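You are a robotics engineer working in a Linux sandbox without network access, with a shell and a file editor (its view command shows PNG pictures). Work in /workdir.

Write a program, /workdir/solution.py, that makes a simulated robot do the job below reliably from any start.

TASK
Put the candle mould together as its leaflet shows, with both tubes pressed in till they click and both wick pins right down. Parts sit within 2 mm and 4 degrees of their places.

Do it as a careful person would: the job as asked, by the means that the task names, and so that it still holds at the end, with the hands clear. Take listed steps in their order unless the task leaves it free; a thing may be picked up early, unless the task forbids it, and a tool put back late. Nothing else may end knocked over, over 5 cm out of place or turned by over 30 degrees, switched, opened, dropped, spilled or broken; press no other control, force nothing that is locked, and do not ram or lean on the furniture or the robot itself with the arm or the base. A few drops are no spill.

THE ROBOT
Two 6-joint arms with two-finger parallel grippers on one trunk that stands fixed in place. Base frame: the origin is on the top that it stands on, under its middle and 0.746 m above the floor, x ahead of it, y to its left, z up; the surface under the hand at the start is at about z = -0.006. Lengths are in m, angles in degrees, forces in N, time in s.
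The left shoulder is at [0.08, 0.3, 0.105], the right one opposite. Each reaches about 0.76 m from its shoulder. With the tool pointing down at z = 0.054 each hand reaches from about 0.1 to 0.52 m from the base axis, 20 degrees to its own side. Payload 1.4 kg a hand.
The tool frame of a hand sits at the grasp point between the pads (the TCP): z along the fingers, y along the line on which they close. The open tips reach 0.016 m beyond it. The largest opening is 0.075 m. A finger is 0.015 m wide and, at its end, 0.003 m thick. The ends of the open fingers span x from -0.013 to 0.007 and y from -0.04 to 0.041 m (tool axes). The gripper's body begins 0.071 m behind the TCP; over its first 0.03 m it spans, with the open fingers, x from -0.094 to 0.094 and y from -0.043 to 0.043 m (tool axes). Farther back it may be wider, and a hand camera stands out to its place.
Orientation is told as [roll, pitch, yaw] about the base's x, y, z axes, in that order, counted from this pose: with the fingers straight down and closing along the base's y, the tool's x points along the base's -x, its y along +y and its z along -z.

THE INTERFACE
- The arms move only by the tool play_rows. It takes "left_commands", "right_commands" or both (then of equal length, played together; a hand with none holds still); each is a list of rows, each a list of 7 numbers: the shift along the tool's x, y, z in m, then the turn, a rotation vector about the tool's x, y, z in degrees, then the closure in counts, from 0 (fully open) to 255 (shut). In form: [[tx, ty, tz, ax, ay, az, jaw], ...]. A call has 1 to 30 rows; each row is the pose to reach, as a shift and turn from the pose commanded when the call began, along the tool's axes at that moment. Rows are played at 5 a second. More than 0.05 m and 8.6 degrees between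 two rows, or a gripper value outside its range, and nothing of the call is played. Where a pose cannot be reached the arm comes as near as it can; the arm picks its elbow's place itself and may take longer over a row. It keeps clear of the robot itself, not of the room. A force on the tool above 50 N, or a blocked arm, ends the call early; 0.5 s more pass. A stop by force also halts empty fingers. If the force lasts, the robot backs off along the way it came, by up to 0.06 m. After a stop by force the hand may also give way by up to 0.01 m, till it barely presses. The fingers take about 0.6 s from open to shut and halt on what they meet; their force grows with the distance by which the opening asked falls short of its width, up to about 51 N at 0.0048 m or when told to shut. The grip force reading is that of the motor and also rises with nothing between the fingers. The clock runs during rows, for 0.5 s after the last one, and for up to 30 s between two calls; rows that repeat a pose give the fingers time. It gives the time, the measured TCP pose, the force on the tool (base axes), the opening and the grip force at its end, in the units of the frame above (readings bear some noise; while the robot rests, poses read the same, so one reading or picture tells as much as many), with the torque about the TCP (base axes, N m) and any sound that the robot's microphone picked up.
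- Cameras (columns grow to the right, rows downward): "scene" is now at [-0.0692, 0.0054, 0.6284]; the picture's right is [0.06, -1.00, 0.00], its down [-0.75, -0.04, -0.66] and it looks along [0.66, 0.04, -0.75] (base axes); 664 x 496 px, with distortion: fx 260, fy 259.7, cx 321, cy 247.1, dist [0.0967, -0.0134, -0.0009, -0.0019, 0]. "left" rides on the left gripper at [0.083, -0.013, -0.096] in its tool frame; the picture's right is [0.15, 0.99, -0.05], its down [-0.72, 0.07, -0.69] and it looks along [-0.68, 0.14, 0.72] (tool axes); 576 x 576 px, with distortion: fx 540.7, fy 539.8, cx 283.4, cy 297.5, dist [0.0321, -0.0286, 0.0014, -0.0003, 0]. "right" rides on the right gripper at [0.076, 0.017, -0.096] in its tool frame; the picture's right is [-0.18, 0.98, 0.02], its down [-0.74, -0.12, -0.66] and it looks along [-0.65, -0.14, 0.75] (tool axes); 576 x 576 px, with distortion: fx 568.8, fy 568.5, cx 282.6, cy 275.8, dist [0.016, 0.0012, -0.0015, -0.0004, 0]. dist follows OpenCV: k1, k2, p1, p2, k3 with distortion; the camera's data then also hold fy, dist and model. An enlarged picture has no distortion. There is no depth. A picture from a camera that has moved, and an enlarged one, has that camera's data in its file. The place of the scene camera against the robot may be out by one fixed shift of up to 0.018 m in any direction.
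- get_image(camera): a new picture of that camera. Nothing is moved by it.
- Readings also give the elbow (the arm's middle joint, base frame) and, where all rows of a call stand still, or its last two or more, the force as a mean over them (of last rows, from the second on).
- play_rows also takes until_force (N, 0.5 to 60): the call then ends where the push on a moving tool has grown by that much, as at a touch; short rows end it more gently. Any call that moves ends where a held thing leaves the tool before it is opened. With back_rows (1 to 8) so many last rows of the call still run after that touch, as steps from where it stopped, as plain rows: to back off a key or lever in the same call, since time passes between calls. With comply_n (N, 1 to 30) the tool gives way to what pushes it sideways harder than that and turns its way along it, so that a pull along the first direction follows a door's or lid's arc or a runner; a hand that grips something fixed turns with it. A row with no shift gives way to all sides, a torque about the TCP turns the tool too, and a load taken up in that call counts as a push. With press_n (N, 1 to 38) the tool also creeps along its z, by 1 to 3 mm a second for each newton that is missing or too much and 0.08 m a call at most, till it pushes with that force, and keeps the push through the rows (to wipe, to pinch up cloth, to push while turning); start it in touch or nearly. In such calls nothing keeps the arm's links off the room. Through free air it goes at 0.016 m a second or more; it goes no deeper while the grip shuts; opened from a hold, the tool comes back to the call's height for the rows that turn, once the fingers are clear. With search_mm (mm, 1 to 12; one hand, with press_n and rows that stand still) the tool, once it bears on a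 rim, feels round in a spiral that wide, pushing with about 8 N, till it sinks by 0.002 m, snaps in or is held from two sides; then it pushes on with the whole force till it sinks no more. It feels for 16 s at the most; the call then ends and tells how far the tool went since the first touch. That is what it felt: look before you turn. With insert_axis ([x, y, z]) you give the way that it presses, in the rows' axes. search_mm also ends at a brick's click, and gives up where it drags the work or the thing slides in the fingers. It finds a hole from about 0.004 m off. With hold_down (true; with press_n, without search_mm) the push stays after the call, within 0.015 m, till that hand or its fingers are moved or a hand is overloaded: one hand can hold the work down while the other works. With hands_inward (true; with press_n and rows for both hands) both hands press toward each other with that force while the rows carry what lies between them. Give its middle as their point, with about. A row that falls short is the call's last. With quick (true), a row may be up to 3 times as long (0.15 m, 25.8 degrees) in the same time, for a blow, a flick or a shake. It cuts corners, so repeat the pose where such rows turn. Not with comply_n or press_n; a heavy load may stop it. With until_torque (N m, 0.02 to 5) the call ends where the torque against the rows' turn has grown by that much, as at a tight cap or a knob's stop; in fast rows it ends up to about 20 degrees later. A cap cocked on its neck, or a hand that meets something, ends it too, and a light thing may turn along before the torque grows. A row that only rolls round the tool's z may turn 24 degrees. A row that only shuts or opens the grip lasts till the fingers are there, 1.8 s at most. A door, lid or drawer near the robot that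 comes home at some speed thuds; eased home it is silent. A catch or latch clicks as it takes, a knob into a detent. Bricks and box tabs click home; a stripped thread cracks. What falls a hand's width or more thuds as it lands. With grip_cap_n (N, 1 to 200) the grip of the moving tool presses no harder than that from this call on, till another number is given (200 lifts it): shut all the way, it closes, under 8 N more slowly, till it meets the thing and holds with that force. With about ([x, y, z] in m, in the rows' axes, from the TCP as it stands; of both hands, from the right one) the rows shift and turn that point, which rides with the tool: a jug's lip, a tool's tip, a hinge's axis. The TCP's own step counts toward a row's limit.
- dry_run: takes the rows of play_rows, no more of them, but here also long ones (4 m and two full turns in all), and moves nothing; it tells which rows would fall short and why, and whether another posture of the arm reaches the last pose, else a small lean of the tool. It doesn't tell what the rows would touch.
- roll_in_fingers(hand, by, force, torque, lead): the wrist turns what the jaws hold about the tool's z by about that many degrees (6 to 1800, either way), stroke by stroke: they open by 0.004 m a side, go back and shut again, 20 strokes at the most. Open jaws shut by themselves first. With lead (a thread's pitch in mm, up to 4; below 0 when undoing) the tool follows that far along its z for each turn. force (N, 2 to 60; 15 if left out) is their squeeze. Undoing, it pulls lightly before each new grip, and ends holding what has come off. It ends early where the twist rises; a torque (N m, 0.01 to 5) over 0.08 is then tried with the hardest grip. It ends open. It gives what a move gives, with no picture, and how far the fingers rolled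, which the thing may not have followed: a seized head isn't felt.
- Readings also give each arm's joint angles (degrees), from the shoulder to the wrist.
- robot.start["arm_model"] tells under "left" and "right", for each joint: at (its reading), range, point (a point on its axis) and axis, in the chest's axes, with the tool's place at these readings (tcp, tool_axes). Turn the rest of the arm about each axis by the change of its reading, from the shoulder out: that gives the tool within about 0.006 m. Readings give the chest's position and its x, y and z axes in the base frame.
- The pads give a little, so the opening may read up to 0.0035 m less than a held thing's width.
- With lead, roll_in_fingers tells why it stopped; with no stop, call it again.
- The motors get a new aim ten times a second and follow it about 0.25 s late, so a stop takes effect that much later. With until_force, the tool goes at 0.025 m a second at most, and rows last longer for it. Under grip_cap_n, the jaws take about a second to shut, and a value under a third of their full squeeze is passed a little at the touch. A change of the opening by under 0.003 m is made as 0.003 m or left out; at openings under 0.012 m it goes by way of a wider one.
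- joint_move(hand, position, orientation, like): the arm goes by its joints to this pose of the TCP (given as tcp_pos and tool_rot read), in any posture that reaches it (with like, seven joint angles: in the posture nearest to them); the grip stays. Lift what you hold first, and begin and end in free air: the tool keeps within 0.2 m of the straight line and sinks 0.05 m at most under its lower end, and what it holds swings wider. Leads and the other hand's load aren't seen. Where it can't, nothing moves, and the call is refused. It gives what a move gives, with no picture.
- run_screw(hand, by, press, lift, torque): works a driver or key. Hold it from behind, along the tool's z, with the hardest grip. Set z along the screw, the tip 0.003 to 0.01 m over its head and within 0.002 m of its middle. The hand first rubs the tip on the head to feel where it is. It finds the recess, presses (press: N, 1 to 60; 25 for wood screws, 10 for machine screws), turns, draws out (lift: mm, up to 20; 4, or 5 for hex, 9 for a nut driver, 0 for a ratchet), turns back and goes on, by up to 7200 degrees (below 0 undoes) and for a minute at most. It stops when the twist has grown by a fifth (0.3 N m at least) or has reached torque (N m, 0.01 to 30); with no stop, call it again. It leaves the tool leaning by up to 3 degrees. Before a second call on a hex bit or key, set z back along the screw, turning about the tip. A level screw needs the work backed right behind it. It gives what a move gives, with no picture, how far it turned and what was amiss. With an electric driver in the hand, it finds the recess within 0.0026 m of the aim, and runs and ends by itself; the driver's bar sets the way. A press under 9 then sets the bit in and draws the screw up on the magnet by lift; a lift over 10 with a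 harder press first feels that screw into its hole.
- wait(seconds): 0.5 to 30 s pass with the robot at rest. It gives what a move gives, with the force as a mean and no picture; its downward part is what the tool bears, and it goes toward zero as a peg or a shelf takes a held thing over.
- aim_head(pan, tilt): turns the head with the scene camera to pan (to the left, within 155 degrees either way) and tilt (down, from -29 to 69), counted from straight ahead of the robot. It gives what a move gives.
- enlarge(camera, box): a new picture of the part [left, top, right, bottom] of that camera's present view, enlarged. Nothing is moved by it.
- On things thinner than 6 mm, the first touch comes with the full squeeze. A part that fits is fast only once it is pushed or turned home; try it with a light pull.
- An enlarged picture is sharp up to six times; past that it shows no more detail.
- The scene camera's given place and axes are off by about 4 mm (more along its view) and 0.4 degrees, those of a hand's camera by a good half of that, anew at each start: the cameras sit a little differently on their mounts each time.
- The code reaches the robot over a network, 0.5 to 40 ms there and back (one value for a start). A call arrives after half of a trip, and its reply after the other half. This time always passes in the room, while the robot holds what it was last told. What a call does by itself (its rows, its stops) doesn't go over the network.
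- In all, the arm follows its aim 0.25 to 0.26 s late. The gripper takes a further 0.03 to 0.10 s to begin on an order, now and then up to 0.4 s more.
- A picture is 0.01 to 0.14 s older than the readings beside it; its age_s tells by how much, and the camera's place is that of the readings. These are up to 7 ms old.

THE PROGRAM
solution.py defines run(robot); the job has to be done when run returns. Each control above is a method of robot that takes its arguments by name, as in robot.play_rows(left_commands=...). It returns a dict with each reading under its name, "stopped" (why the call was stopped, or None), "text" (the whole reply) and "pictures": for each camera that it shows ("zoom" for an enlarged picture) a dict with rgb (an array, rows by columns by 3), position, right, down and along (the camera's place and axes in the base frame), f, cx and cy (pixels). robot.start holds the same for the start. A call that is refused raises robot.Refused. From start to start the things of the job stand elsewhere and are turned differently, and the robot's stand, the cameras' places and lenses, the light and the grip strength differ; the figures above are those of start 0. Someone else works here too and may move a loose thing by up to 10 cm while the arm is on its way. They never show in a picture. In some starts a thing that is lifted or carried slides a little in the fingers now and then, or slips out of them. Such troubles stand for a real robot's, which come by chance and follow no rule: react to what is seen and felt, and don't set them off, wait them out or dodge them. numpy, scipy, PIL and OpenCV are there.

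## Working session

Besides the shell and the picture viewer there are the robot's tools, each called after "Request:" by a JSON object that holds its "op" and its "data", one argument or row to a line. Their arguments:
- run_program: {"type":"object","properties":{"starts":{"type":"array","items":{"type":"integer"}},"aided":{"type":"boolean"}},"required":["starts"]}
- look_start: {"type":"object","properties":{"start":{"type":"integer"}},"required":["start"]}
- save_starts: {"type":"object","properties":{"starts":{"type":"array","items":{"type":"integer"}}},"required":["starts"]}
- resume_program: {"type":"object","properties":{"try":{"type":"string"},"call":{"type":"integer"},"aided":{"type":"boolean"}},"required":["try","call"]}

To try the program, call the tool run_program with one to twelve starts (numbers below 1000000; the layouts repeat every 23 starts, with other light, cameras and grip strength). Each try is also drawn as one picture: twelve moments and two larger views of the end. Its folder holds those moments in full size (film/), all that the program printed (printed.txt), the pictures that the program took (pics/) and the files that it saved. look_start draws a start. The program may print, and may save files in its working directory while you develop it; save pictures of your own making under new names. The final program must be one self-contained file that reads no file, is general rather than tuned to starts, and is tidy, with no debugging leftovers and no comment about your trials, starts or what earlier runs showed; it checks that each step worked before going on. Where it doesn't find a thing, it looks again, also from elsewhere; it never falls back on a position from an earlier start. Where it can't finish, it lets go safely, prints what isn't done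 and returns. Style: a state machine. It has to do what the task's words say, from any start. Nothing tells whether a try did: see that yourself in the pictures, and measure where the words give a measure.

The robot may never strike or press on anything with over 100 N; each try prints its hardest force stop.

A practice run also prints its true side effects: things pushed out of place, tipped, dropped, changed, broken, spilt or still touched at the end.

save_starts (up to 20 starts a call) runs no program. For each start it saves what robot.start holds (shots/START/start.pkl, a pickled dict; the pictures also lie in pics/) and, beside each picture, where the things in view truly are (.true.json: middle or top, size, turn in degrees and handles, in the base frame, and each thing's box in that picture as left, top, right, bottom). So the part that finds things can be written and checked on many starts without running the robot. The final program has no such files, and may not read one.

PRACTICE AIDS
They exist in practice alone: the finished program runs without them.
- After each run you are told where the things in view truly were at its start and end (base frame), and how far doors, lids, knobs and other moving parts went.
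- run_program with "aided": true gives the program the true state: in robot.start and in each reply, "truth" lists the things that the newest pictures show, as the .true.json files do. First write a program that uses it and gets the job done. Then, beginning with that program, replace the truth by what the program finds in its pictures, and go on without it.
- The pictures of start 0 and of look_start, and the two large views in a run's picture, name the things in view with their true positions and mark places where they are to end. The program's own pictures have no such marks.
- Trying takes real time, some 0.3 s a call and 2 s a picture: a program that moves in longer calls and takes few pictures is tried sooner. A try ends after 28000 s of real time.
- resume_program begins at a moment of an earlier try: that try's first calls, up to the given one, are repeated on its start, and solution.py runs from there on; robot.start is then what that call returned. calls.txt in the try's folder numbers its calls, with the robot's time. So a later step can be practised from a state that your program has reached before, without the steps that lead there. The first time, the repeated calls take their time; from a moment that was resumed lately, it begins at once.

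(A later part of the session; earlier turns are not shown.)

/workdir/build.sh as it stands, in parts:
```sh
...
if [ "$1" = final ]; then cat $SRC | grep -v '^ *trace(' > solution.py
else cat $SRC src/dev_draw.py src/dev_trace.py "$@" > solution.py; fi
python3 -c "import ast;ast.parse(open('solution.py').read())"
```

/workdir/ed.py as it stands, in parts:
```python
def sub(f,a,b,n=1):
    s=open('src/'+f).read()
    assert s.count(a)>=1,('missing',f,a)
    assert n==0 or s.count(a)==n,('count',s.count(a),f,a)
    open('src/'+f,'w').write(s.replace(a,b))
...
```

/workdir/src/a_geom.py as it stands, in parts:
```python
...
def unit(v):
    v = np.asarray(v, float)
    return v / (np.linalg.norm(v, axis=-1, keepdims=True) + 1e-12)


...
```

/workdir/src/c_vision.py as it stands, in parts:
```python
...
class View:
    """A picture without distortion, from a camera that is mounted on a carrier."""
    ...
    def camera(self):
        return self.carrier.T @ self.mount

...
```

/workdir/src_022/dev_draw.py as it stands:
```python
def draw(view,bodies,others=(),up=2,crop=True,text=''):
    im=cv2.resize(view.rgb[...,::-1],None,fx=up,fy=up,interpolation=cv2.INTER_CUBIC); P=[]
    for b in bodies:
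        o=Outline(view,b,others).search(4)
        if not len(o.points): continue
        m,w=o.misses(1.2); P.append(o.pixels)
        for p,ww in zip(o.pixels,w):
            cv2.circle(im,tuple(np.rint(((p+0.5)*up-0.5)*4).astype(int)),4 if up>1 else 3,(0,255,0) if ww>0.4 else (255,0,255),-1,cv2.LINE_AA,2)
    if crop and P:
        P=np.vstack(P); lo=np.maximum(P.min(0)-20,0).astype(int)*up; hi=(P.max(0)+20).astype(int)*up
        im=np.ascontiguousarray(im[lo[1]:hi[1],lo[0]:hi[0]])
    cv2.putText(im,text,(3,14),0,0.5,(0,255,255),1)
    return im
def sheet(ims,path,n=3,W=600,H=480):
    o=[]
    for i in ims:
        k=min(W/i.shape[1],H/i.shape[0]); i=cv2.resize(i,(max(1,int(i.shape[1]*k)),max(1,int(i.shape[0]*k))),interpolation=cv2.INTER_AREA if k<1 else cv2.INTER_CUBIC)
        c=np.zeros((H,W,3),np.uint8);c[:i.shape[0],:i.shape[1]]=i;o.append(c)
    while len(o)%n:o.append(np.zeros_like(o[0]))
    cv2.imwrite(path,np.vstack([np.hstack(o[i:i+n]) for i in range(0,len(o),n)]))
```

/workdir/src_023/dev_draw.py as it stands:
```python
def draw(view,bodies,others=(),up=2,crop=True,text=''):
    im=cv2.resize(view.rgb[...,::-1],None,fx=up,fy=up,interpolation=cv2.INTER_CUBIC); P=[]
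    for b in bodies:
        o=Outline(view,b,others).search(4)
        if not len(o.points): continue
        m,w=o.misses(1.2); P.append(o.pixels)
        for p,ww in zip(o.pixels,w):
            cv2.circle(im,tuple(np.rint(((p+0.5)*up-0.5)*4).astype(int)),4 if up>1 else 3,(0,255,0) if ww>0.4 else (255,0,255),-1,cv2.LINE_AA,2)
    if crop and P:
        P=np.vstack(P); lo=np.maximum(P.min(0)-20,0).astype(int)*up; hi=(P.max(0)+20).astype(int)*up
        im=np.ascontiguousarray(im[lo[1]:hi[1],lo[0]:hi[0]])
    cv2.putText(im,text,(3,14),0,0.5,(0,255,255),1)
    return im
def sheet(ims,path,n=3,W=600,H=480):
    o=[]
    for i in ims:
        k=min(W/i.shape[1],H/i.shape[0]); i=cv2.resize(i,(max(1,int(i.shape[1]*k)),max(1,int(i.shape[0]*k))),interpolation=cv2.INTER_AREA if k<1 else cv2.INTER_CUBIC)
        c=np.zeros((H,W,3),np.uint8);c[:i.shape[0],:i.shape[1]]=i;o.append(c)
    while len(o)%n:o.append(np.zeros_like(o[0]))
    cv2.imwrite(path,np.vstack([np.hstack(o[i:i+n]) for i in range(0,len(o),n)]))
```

```bash
cd /workdir && cat src/c_vision.py; sed -n 1,119p src/b2_models.py
```

```text
# --------------------------------------------------------------------------
# Vision: fitting the models' edges to pictures
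# --------------------------------------------------------------------------

class Body:
    """Something with a pose: a part, a hand, or the head (which has no shape)."""

    def __init__(self, kind, T, shape=None, size=1.0):
        self.kind, self.T, self.shape, self.size = kind, T, shape, size
        self.riders = []

    def at(self, T):
        """A copy in another pose."""
        twin = copy.copy(self)
        twin.riders = [copy.copy(rider) for rider in self.riders]
        twin.move(T)
        return twin

    def whole(self):
        return [self] + self.riders

    def move(self, T):
        """Takes this pose, and the parts that are built onto it go along."""
        for rider in self.riders:
            rider.T = T @ np.linalg.inv(self.T) @ rider.T
        self.T = T

    def point(self, p):
        return apply(self.T, np.multiply(p, self.size))

    def middle(self):
        return self.point((self.shape.low + self.shape.high) / 2)

    def corners(self):
        return self.point(list(itertools.product(*zip(self.shape.low, self.shape.high))))

    def distance(self, points):
        return self.shape.distance(apply(inverse(self.T), points) / self.size) * self.size

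    def balls(self):
        centres, radii = self.shape.balls
        return self.point(centres), radii * self.size

    def height(self):
        """How far its lowest point is over the table."""
        centres, radii = self.balls()
        return float((centres[:, 2] - radii).min())

    def gap(self, other):
        """About how far it is from another body."""
        a, b = self.corners(), other.corners()
        rough = length(np.maximum(np.maximum(a.min(0) - b.max(0), b.min(0) - a.max(0)), 0))
        if rough > 40:
            return rough
        return float(min((body.distance(centres) - radii).min() for body, (centres, radii)
                         in ((self, other.balls()), (other, self.balls()))))

    def hides(self, points, eye):
        """For each point, whether this body lies between it and the eye."""
        start = apply(inverse(self.T), points) / self.size
        ray = apply(inverse(self.T), eye) / self.size - start
        way = unit(ray) + 1e-9
        ends = np.array([self.shape.low - start, self.shape.high - start]) / way
        near = np.maximum(ends.min(0).max(1), 0)
        far = np.minimum(ends.max(0).min(1), np.linalg.norm(ray, axis=1) - 25)
        hidden = far > near
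        if hidden.any():
            steps = near[hidden, None] + (far - near)[hidden, None] * np.linspace(0, 1, 40) ** 1.5
            samples = start[hidden, None] + steps[..., None] * way[hidden, None]
            hidden[hidden] = self.shape.distance(samples).min(1) < -0.15
        return hidden


def camera_pose(picture):
    axes = np.column_stack([picture["right"], picture["down"], picture["along"]])
    return pose(Rotation.from_matrix(axes).as_matrix(), np.multiply(picture["position"], 1000))


class View:
    """A picture without distortion, from a camera that is mounted on a carrier."""

    def __init__(self, picture, carrier, mount):
        self.carrier, self.mount = carrier, mount
        self.focal = np.array([picture["f"], picture.get("fy", picture["f"])])
        self.centre = np.array([picture["cx"], picture["cy"]])
        self.rgb = np.ascontiguousarray(picture["rgb"])
        if "dist" in picture:
            K = np.vstack([np.column_stack([np.diag(self.focal), self.centre]), Z])
            maps = cv2.initUndistortRectifyMap(K, np.array(picture["dist"], float), None, K,
                                               self.rgb.shape[1::-1], cv2.CV_32FC1)
            self.rgb = cv2.remap(self.rgb, *maps, cv2.INTER_CUBIC, borderMode=cv2.BORDER_REPLICATE)
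        self.extent = np.array(self.rgb.shape[1::-1])
        self.tone = np.log(cv2.GaussianBlur(self.rgb.astype(np.float32), (0, 0), 0.8) + 60)
        self.slopes = [cv2.Scharr(self.tone, -1, 1 - i, i) / 32 for i in (0, 1)]

    def camera(self):
        return self.carrier.T @ self.mount

    def project(self, points):
        p = apply(inverse(self.camera()), points)
        return p[..., :2] / np.maximum(p[..., 2:], 1.0) * self.focal + self.centre

    def ray(self, pixel):
        return self.camera()[:3, :3] @ unit([*((pixel - self.centre) / self.focal), 1])

    def on_level(self, pixel, z):
        eye, ray = self.camera()[:3, 3], self.ray(pixel)
        return eye + ray * (z - eye[2]) / ray[2]

    def inside(self, pixels, border=4):
        return ((pixels > border) & (pixels < self.extent - 1 - border)).all(-1)

    def shows(self, colour, points):
        """For each point, whether the picture has this colour there."""
        rgb = sample(np.exp(self.tone) - 60, self.project(points)) / 255
        hsv = cv2.cvtColor(rgb.reshape(1, -1, 3).clip(0, 1), cv2.COLOR_RGB2HSV).reshape(rgb.shape)
        hsv[..., 0] = (hsv[..., 0] + 90) % 360 - 90
        low, high = np.transpose(colour)
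        return ((hsv >= low) & (hsv <= high)).all(-1)

    def edge_field(self, shrink):
        """Edge strength times the cosine and the sine of twice the edge's direction."""
        gx, gy = self.slopes
        tensor = np.dstack([(gx * gx - gy * gy).sum(2), 2 * (gx * gy).sum(2)])
        tensor = cv2.GaussianBlur(tensor, (0, 0), 0.8)
        energy = np.linalg.norm(tensor, axis=2, keepdims=True)
        field = cv2.GaussianBlur(tensor / (energy + 0.03 ** 2), (0, 0), 0.7 * shrink)
        return field[::shrink, ::shrink]


def correlate(field, pixels, normals, n):
    """How well an outline (as complex numbers) meets an edge field at each shift up to n."""
    cells = np.rint(np.column_stack([pixels.real, pixels.imag])).astype(int)
    low, span = cells.min(0), np.ptp(cells, axis=0) + 1
    doubled = normals ** 2 / len(cells)
    stamp = np.zeros((*span[::-1], 2), np.float32)
    np.add.at(stamp, tuple((cells - low).T[::-1]), np.column_stack([doubled.real, doubled.imag]))
    window = cv2.warpAffine(field, np.column_stack([np.eye(2), n - low]), (span + 2 * n).tolist())
    return cv2.matchTemplate(window, stamp, cv2.TM_CCORR)


def peaks(scores, count):
    """The highest local maxima of a map, as (score, row, column)."""
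    scores = scores.astype(np.float32)
    rows, columns = np.nonzero(scores >= cv2.dilate(scores, np.ones((7, 7))))
    order = np.argsort(-scores[rows, columns])[:count]
    return [(float(scores[r, c]), r, c) for r, c in zip(rows[order], columns[order])]


def level_grid(low, high, cell):
    """Points on one level, in rows of equal x."""
    axes = [np.arange(a, b, cell) for a, b in zip(low, high)]
    return np.stack(np.meshgrid(*axes, low[2], indexing="ij"), -1)[:, :, 0]


def sample(image, pixels):
    grid = pixels.reshape(len(pixels), -1, 2).astype(np.float32)
    values = cv2.remap(image, grid, None, cv2.INTER_LINEAR)
    return values.reshape(*pixels.shape[:-1], -1)


class Outline:
    """The edge samples of one body that one view should show, and the edges found near them.
    Samples within a halo (mm) of what stands in front of the body are left out."""

    def __init__(self, view, body, others=(), border=4, halo=0):
        self.view, self.body = view, body
        eye = view.camera()[:3, 3]
        edges = body.shape.edges
        sight = edges[:, :3] - apply(inverse(body.T), eye) / body.size
        across = np.cross(edges[:, 3:6], unit(sight))
        points = edges[:, :3] + unit(across) * edges[:, 6:]
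        keep = np.linalg.norm(across, axis=1) > 0.2
        keep &= view.inside(view.project(body.point(points)), border)
        others = [view.carrier if b.kind == view.carrier.kind else b for b in others]
        for other in [body] + [b for b in others if b is not body]:
            for shift in {0} if other is body else {-halo, halo}:
                if keep.any():
                    probes = points[keep] + shift * unit(across[keep])
                    keep[keep] = ~other.hides(body.point(probes), eye)
        self.points, self.tangents = points[keep], edges[keep, 3:6]
        self.pixels = self.now()
        ahead = view.project(body.point(self.points + 0.1 * self.tangents))
        self.along = unit(ahead - self.pixels)
        self.normals = self.along[:, ::-1] * (1, -1)
        self.offsets = self.strengths = np.zeros((len(self.points), 1))

    def now(self):
        return self.view.project(self.body.point(self.points))

    def search(self, reach):
        """Notes the clearest edges within reach pixels of each sample, along its normal."""
        if not len(self.points):
            return self
        steps = np.arange(-reach - 1, reach + 2.0)
        grid = (self.pixels[:, None, None] + steps[:, None, None] * self.normals[:, None, None]
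                + np.linspace(-2.4, 2.4, 5)[:, None] * self.along[:, None, None])
        gx, gy = (sample(slope, grid).mean(2) for slope in self.view.slopes)
        across, along = (np.linalg.norm(gx * d[:, :1, None] + gy * d[:, 1:, None], axis=2)
                         for d in (self.normals, self.along))
        before, here, after = across[:, :-2], across[:, 1:-1], across[:, 2:]
        clear = np.maximum(here - 1.5 * along[:, 1:-1], 0) * ((here > before) & (here >= after))
        offsets = steps[1:-1] + (after - before) / np.maximum(2 * (2 * here - before - after), 1e-6)
        best = np.argsort(-clear, axis=1)[:, :6]
        clear = np.take_along_axis(clear, best, 1)
        self.offsets = np.where(clear > 0, np.take_along_axis(offsets, best, 1), 0)
        self.strengths = clear ** 2 / (clear ** 2 + 0.012 ** 2)
        return self

    def drawn_by(self, offsets):
        """A copy whose samples each have one edge, this far along their normals."""
        drawn = copy.copy(self)
        drawn.offsets, drawn.strengths = offsets[:, None], np.ones((len(offsets), 1))
        return drawn

    def misses(self, spread):
        """How far each sample is from its likeliest edge, and the weight of that match."""
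        moved = ((self.now() - self.pixels) * self.normals).sum(1)
        miss = self.offsets - moved[:, None]
        weight = self.strengths * np.exp(-0.5 * (miss / spread) ** 2)
        rows, best = np.arange(len(miss)), weight.argmax(1)
        return miss[rows, best], weight[rows, best]

    def pull(self):
        """The samples in the room, and how each one's pixel follows it along its normal."""
        points, camera = self.body.point(self.points), self.view.camera()
        p = apply(inverse(camera), points)
        n = self.normals * self.view.focal / p[:, 2:]
        return points, np.column_stack([n, -(n * p[:, :2]).sum(1) / p[:, 2]]) @ camera[:3, :3].T

    def support(self):
        """The share of the samples that lie on an edge."""
        return float(self.misses(1.2)[1].sum() / (len(self.points) + 10))

    def least_support(self):
        """The same for the worst third of them, from the body's lower end to its upper."""
        weights = self.misses(1.2)[1][np.argsort(self.points[:, 2])]
        return min(third.sum() / (len(third) + 1) for third in np.array_split(weights, 3))


class Fit:
    """Moves bodies and camera carriers, each within its leeway, till the outlines meet the
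    pictures' edges. A leeway is the likely error in shift and in turn, in the room's axes."""

    def __init__(self, pairs, leeways, others=()):
        self.pairs, self.others = pairs, others
        self.free, self.support, self.count = list(leeways), {}, {}
        self.priors = [body.T for body in self.free]
        spreads = [np.broadcast_to(s, 3) for pair in leeways.values() for s in pair]
        self.stiffness = 1 / np.concatenate(spreads) ** 2

    def drift(self):
        return np.concatenate([[*(body.T[:3, 3] - T[:3, 3]), *turn_of(body.T @ inverse(T))]
                               for body, T in zip(self.free, self.priors)])

    def step(self, outlines, spread):
        H, g = np.diag(self.stiffness), -self.stiffness * self.drift()
        for outline in outlines:
            miss, weight = outline.misses(spread)
            points, pull = outline.pull()
            J = np.zeros((len(points), len(g)))
            for i, body in enumerate(self.free):
                sign = (outline.body in [body] + body.riders) - (body is outline.view.carrier)
                if not sign:
                    continue
                lever = np.radians(np.cross(points - body.T[:3, 3], pull))
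                J[:, 6 * i:6 * i + 6] = sign * np.hstack([pull, lever])
            weight = weight / (1.5 * min(spread, 6)) ** 2
            H, g = H + J.T * weight @ J, g + J.T @ (weight * miss)
        for body, d in zip(self.free, np.linalg.solve(H, g).reshape(-1, 6)):
            body.move(shifted(turned(body.T, d[3:]), d[:3]))

    def outlines(self, border=4):
        return [Outline(view, body, self.others, border) for view, body in self.pairs]

    def refine(self, spreads=(4, 2.8, 2)):
        for stage in (spreads, (1.5, 1.1, 0.9)):
            outlines = [o.search(int(2.5 * stage[0] + 1)) for o in self.outlines()]
            for spread in np.repeat(stage, 3):
                self.step(outlines, spread)
        self.support = {(o.view, o.body): o.support() for o in outlines}
        self.count = {(o.view, o.body): len(o.points) for o in outlines}
        return np.average(list(self.support.values()), weights=np.add(list(self.count.values()), 1))

    def absent(self):
        """The bodies that should be in plain view, but whose edges aren't there."""
        return [body for view, body in self.pairs
                if self.count[view, body] > 50 and self.support[view, body] < 0.3]

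    def guesses(self, view, reach, twist, zoom, count):
        """Slides (by up to reach mm), twists and zooms a view's outlines as one over its
        picture, and gives them drawn to each of the best places."""
        bodies = [body for v, body in self.pairs if v is view]
        depth = np.mean([length(body.middle() - view.camera()[:3, 3]) for body in bodies])
        reach = reach * view.focal[0] / max(depth, 120)
        outlines = [Outline(view, body, self.others, -reach / 2) for body in bodies]
        pixels = np.vstack([o.pixels for o in outlines]) @ (1, 1j)
        if len(pixels) < 10:
            return []
        normals = np.vstack([o.normals for o in outlines]) @ (1, 1j)
        shrink = 3 if reach > 45 else 2
        n, field = int(reach / shrink) + 1, view.edge_field(shrink)
        middle, found = pixels.mean(), []
        stride = 2.2 * shrink / np.abs(pixels - middle).max()
        grids = [np.arange(-round(r / stride), round(r / stride) + 1) * stride
                 for r in (zoom, np.radians(twist))]
        squares = np.linspace(-1, 1, 2 * n + 1) ** 2
        for grow, angle in itertools.product(*grids):
            moved = middle + (pixels - middle) * np.exp(grow + 1j * angle)
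            scores = correlate(field, moved / shrink, normals * np.exp(1j * angle), n)
            scores -= 0.02 * (squares[:, None] + squares)
            found += [(score, moved + complex(column - n, row - n) * shrink)
                      for score, row, column in peaks(scores, count)]
        taken = []
        for _, moved in sorted(found, key=lambda f: -f[0]):
            if len(taken) < count and all(np.abs(moved - t).mean() > 3 * shrink for t in taken):
                taken.append(moved)
        cuts = np.cumsum([len(o.points) for o in outlines])
        wanted = [np.split(((moved - pixels) * normals.conj()).real, cuts) for moved in taken]
        return [[o.drawn_by(offsets) for o, offsets in zip(outlines, parts)] for parts in wanted]

    def acquire(self, reach, twist=0.0, zoom=0.0, count=2):
        """Like refine, from the best of several rough matches."""
        views = dict.fromkeys(view for view, _ in self.pairs)
        guesses = [self.guesses(view, reach, twist, zoom, count) for view in views]
        trials = [[]] + sum(guesses, [])
        trials += [a[0] + b[0] for a, b in itertools.combinations(filter(None, guesses), 2)]
        start, results = [body.T for body in self.free], []
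        for outlines in trials:
            self.place(start)
            for _ in range(4):
                self.step(outlines, 1000)
            score = self.refine() - 0.001 * (self.stiffness * self.drift() ** 2).sum()
            results.append((score, [body.T for body in self.free]))
        self.place(max(results, key=lambda result: result[0])[1])
        return self.refine((1.5,))

    def place(self, poses):
        for body, T in zip(self.free, poses):
            body.move(T)


class Search:
    """Slides bodies over a stretch of the table and scores their outlines against those edges
    in a picture that don't belong to known bodies."""

    CELL, STOREY, RIM = 2.0, 10.0, 66
    DIRECTIONS = np.array([heading(angle) for angle in range(0, 180, 15)] + [Z])

    def __init__(self, view, known, low, high):
        self.view, self.field = view, view.edge_field(1)
        for body in known:
            radius = int(2.5 * view.focal[0] / length(body.middle() - view.camera()[:3, 3])) + 1
            for pixel in Outline(view, body, known).pixels.round().astype(int).tolist():
                cv2.circle(self.field, pixel, radius, (0, 0), -1)
        self.anchor = np.append(np.add(low, high) / 2, 0)
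        rim = self.RIM * self.CELL
        self.grid = level_grid((*np.subtract(low, rim), 0), np.add(high, rim), self.CELL)
        self.storeys, self.tints = {}, {}

    def storey(self, level):
        """For each direction, how clearly an edge runs that way at each place on a level."""
        if level not in self.storeys:
            points = self.grid + Z * level * self.STOREY
            pixels = self.view.project(points)
            field = (sample(self.field, pixels) @ (1, -1j)).astype(np.complex64)
            steps = np.dstack([(self.view.project(points + axis) - pixels) @ (1, 1j)
                               for axis in (X, Y, Z)])
            doubled = (steps @ self.DIRECTIONS.T).astype(np.complex64) ** 2
            maps = np.maximum(-(field[..., None] * doubled).real / (np.abs(doubled) + 1e-9), 0)
            maps = cv2.blur(cv2.dilate(maps, np.ones((2, 2))), (2, 2), anchor=(0, 0))
            self.storeys[level] = np.ascontiguousarray(np.moveaxis(maps, 2, 0))
        return self.storeys[level]

    def tint(self, colour, height):
        if (colour, height) not in self.tints:
            self.tints[colour, height] = self.view.shows(colour, self.grid + Z * height)
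        return self.tints[colour, height]

    def window(self, point):
        """The part of a map that a point of a body passes over."""
        first = np.rint(point[:2] / self.CELL).clip(-self.RIM, self.RIM).astype(int) + self.RIM
        return tuple(slice(i, i + n - 2 * self.RIM) for i, n in zip(first, self.grid.shape))

    def scores(self, body):
        whole = body.at(shifted(body.T, self.anchor)).whole()
        outlines = [Outline(self.view, part, whole, -1e4) for part in whole]
        samples = np.vstack([np.hstack([o.body.point(o.points) - self.anchor,
                                        o.tangents @ o.body.T[:3, :3].T]) for o in outlines])
        points, tangents = np.hsplit(samples[::max(1, len(samples) // 120)], 2)
        eye = self.view.camera()[:3, 3] - self.anchor
        levels = np.rint(points[:, 2:] / self.STOREY)
        points += (eye - points) * (levels * self.STOREY - points[:, 2:]) / (eye - points)[:, 2:]
        ways = np.abs(tangents @ self.DIRECTIONS.T).argmax(1)
        total = sum(self.storey(level)[way][self.window(point)]
                    for level, way, point in zip(levels.ravel(), ways, points))
        spots = body.point(np.multiply(body.shape.spot, [(1, 1, 1), (-1, -1, 1)]))
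        tint = np.any([self.tint(body.shape.colour, round(spot[2]))[self.window(spot)]
                       for spot in spots], axis=0)
        return total / len(points) * (0.6 + 0.4 * tint)

    def best(self, bodies):
        """Places for any of these bodies, which are given at the origin; the likeliest first."""
        found = [(score, body, self.grid[i + self.RIM, j + self.RIM])
                 for body in bodies for score, i, j in peaks(self.scores(body), 40)]
        taken = []
        for _, body, place in sorted(found, key=lambda f: -f[0])[:600]:
            body = body.at(shifted(body.T, place))
            if all(length(body.middle() - middle) > 6 for middle in taken):
                taken.append(body.middle())
                yield body


# Nominal measures of the kit. All parts share one size factor, which is measured.
PITCH = 34.0                      # from the middle of foot, pan and bridge to each hole
FOOT_TOP, SOCKET_TOP = 14.0, 26.0
TUBE_TOP, COLLAR_TOP = 81.0, 74.0
PAN_TOP, NOTCH = 21.7, 14.5
BRIDGE_TOP, BRIDGE_UNDERSIDE = 17.9, 6.0
PIN_TOP, KNOB = 120.0, 99.9


def foot_shape():
    s = Shape((-75, -40, 0), (75, 40, SOCKET_TOP), (0, 25, 14), ((175, 245), (0.12, 1), (0, 1)))
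    s.box((-74.9, -39.8, 0), (74.9, 39.8, FOOT_TOP + 0.1), 4.0)
    for x in (-PITCH, PITCH):
        s.rod(x, 22.6, FOOT_TOP, 25.0)
        s.hollows += [rod_solid(x, 18.2, FOOT_TOP, 40), rod_solid(x, 19.2, 24, 40)]
        for z, radius in ((FOOT_TOP + 0.1, 22.6), (25, 22.6), (24, 18.2), (FOOT_TOP + 0.1, 18.2)):
            s.circle(x, z, radius)
    return s


def tube_shape():
    s = Shape((-21, -21, 0), (21, 21, TUBE_TOP), (0, 0, 80), ((-90, 270), (0, 0.35), (0, 1)))
    s.rod(0, 18, 0, 77, spacing=2)
    s.rod(0, 20.85, 71, COLLAR_TOP)
    s.solids.append(rod_solid(0, 16.9, 0, TUBE_TOP))
    s.hollows.append(rod_solid(0, 15.7, TUBE_TOP - 3, 99))
    for z, radius in ((0, 18), (71, 20.85), (COLLAR_TOP, 20.85), (COLLAR_TOP, 18),
                      (TUBE_TOP, 16.9), (TUBE_TOP, 15.7)):
        s.circle(0, z, radius)
    return s


def pan_shape():
    s = Shape((-64, -28, 0), (64, 28, PAN_TOP), (0, 0, 4), ((-5, 40), (0.4, 1), (0.2, 1)))
    s.solids.append(box_solid(s.low, s.high))
    s.hollows += [box_solid((-61, -25, 4), (61, 25, 40)),
                  box_solid((-70, -8.5, NOTCH), (70, 8.5, 40)),
                  box_solid((-70, -10.4, 19.9), (70, 10.4, 40))]
    for a in (-1, 1):
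        s.hollows.append(rod_solid(a * PITCH, 18.4, -9, 9))
        for x, y, z in ((64, 28, 0), (61, 25, 4)):
            s.circle(a * PITCH, z, 18.4)
            for level in (z, PAN_TOP):
                s.line((-x, a * y, level), (x, a * y, level))
            end = ((0, z), (y, z), (y, PAN_TOP), (10.4, PAN_TOP), (8.5, 19.9), (8.5, NOTCH),
                   (0, NOTCH))
            for b in (-1, 1):
                s.path(*[(a * x, b * across, up) for across, up in end])
    return s


def bridge_shape():
    s = Shape((-76, -8, 0), (76, 8, BRIDGE_TOP), (0, 0, 16), ((10, 55), (0.2, 0.7), (0.45, 1)))
    s.solids.append(box_solid(s.low, s.high))
    s.hollows += [box_solid((-64.5, -20, -9), (64.5, 20, BRIDGE_UNDERSIDE)),
                  box_solid((-66.3, -20, -9), (66.3, 20, 3))]
    side = ((0, BRIDGE_TOP), (76, BRIDGE_TOP), (76, 0), (66.3, 0), (64.5, 3),
            (64.5, BRIDGE_UNDERSIDE), (0, BRIDGE_UNDERSIDE))
    for a in (-1, 1):
        for z in (BRIDGE_UNDERSIDE, BRIDGE_TOP):
            s.circle(a * PITCH, z, 2.45, n=20)
        for z in (0, BRIDGE_TOP):
            s.line((a * 76, -8, z), (a * 76, 8, z), spacing=1.5)
        for x, z in side[3:6]:
            s.line((a * x, -8, z), (a * x, 8, z), spacing=0.8)
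        for b in (-1, 1):
            s.path(*[(a * x, b * 8, z) for x, z in side])
    return s


def pin_shape():
    s = Shape((-7.3, -7.3, 0), (7.3, 7.3, PIN_TOP), (0, 0, 112), ((-25, 22), (0.52, 1), (0, 1)))
    s.rod(0, 1.8, 4.5, KNOB, spacing=1.5)
    for z in range(4):
        s.rod(0, 0.4 * z + 0.4, z, z + 1)
    s.rod(0, 7.3, KNOB, PIN_TOP, 2.3, spacing=1)
    for z in (KNOB + 2.3, PIN_TOP - 2.3):
        s.circle(0, z, 5.0, 2.3)
    return s


def block_shape():
    s = Shape((-50, -28, 0), (50, 28, 40), (0, 0, 40), ((5, 45), (0.35, 1), (0, 1)))
    s.box((-49.8, -27.8, 0), (49.8, 27.8, 6.2), 1.0)
    s.box((-45, -20, 6.2), (45, 20, 39.8))
    return s


def block_of(low, high, rounding=0.0):
    s = Shape(low, high)
    s.box(low, high, rounding)
    return s


def leaflet_shape(width):
    """A leaflet's stand, from the middle of its front edge."""
    s = Shape((0, -width / 2, 0), (180, width / 2, 290))
    gable = ((0, 0), (95, 290), (180, 0))
    s.solids.append(hull_solid([(x, y, z) for x, z in gable for y in (-width / 2, width / 2)]))
    for y in (-width / 2, width / 2):
        s.path(*[(x, y, z) for x, z in gable])
    return s


def fingers_shape(opening):
    """The outline of the fingers as the hand's own camera sees it, in the tool's axes."""
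    s = Shape((-92, -43, -80), (4, 43, -71))
    s.solids.append(box_solid(s.low, s.high))
    back = ((2.7, 14.8), (4.85, 2.5), (7.6, -12.5), (13.95, -27.5), (20.2, -42.5), (23.8, -52.5))
    for y in (-opening / 2, opening / 2):
        s.line((-6.8, y, 14.8), (-42, y, -32.5), spacing=1.5)
        s.line((-6.8, y, 14.8), (5.7, y, 14.8), spacing=1)
        s.line((5.7, y, 14.8), (5.7, y + np.sign(y) * 2.7, 14.8), spacing=0.5)
        s.path(*[(5.7, y + np.sign(y) * thickness, z) for thickness, z in back])
    return s
```

```bash
cd /workdir && grep -n "\.ray(\|on_level" src/[a-g]_*.py src/b2*.py; python3 - <<'EOF'
from ed import *
blk='''    def ray(self, pixel):
        return self.camera()[:3, :3] @ unit([*((pixel - self.centre) / self.focal), 1])

    def on_level(self, pixel, z):
        eye, ray = self.camera()[:3, 3], self.ray(pixel)
        return eye + ray * (z - eye[2]) / ray[2]

'''
sub('c_vision.py',blk,'')
open('src/dev_draw.py','a').write('\n\nclass _V:\n'+blk+'View.ray=_V.ray;View.on_level=_V.on_level\n')
EOF
./build.sh final && python3 lint.py; ./build.sh; rm -rf src_029; cp -r src src_029
```

```text
src/c_vision.py:108:    def on_level(self, pixel, z):
src/c_vision.py:109:        eye, ray = self.camera()[:3, 3], self.ray(pixel)
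blank 28 def unit(v):
blank 113 def box_solid(low, high, round
blank 334 class Body:
blank 740 class Setback(Exception):
False 2191
```

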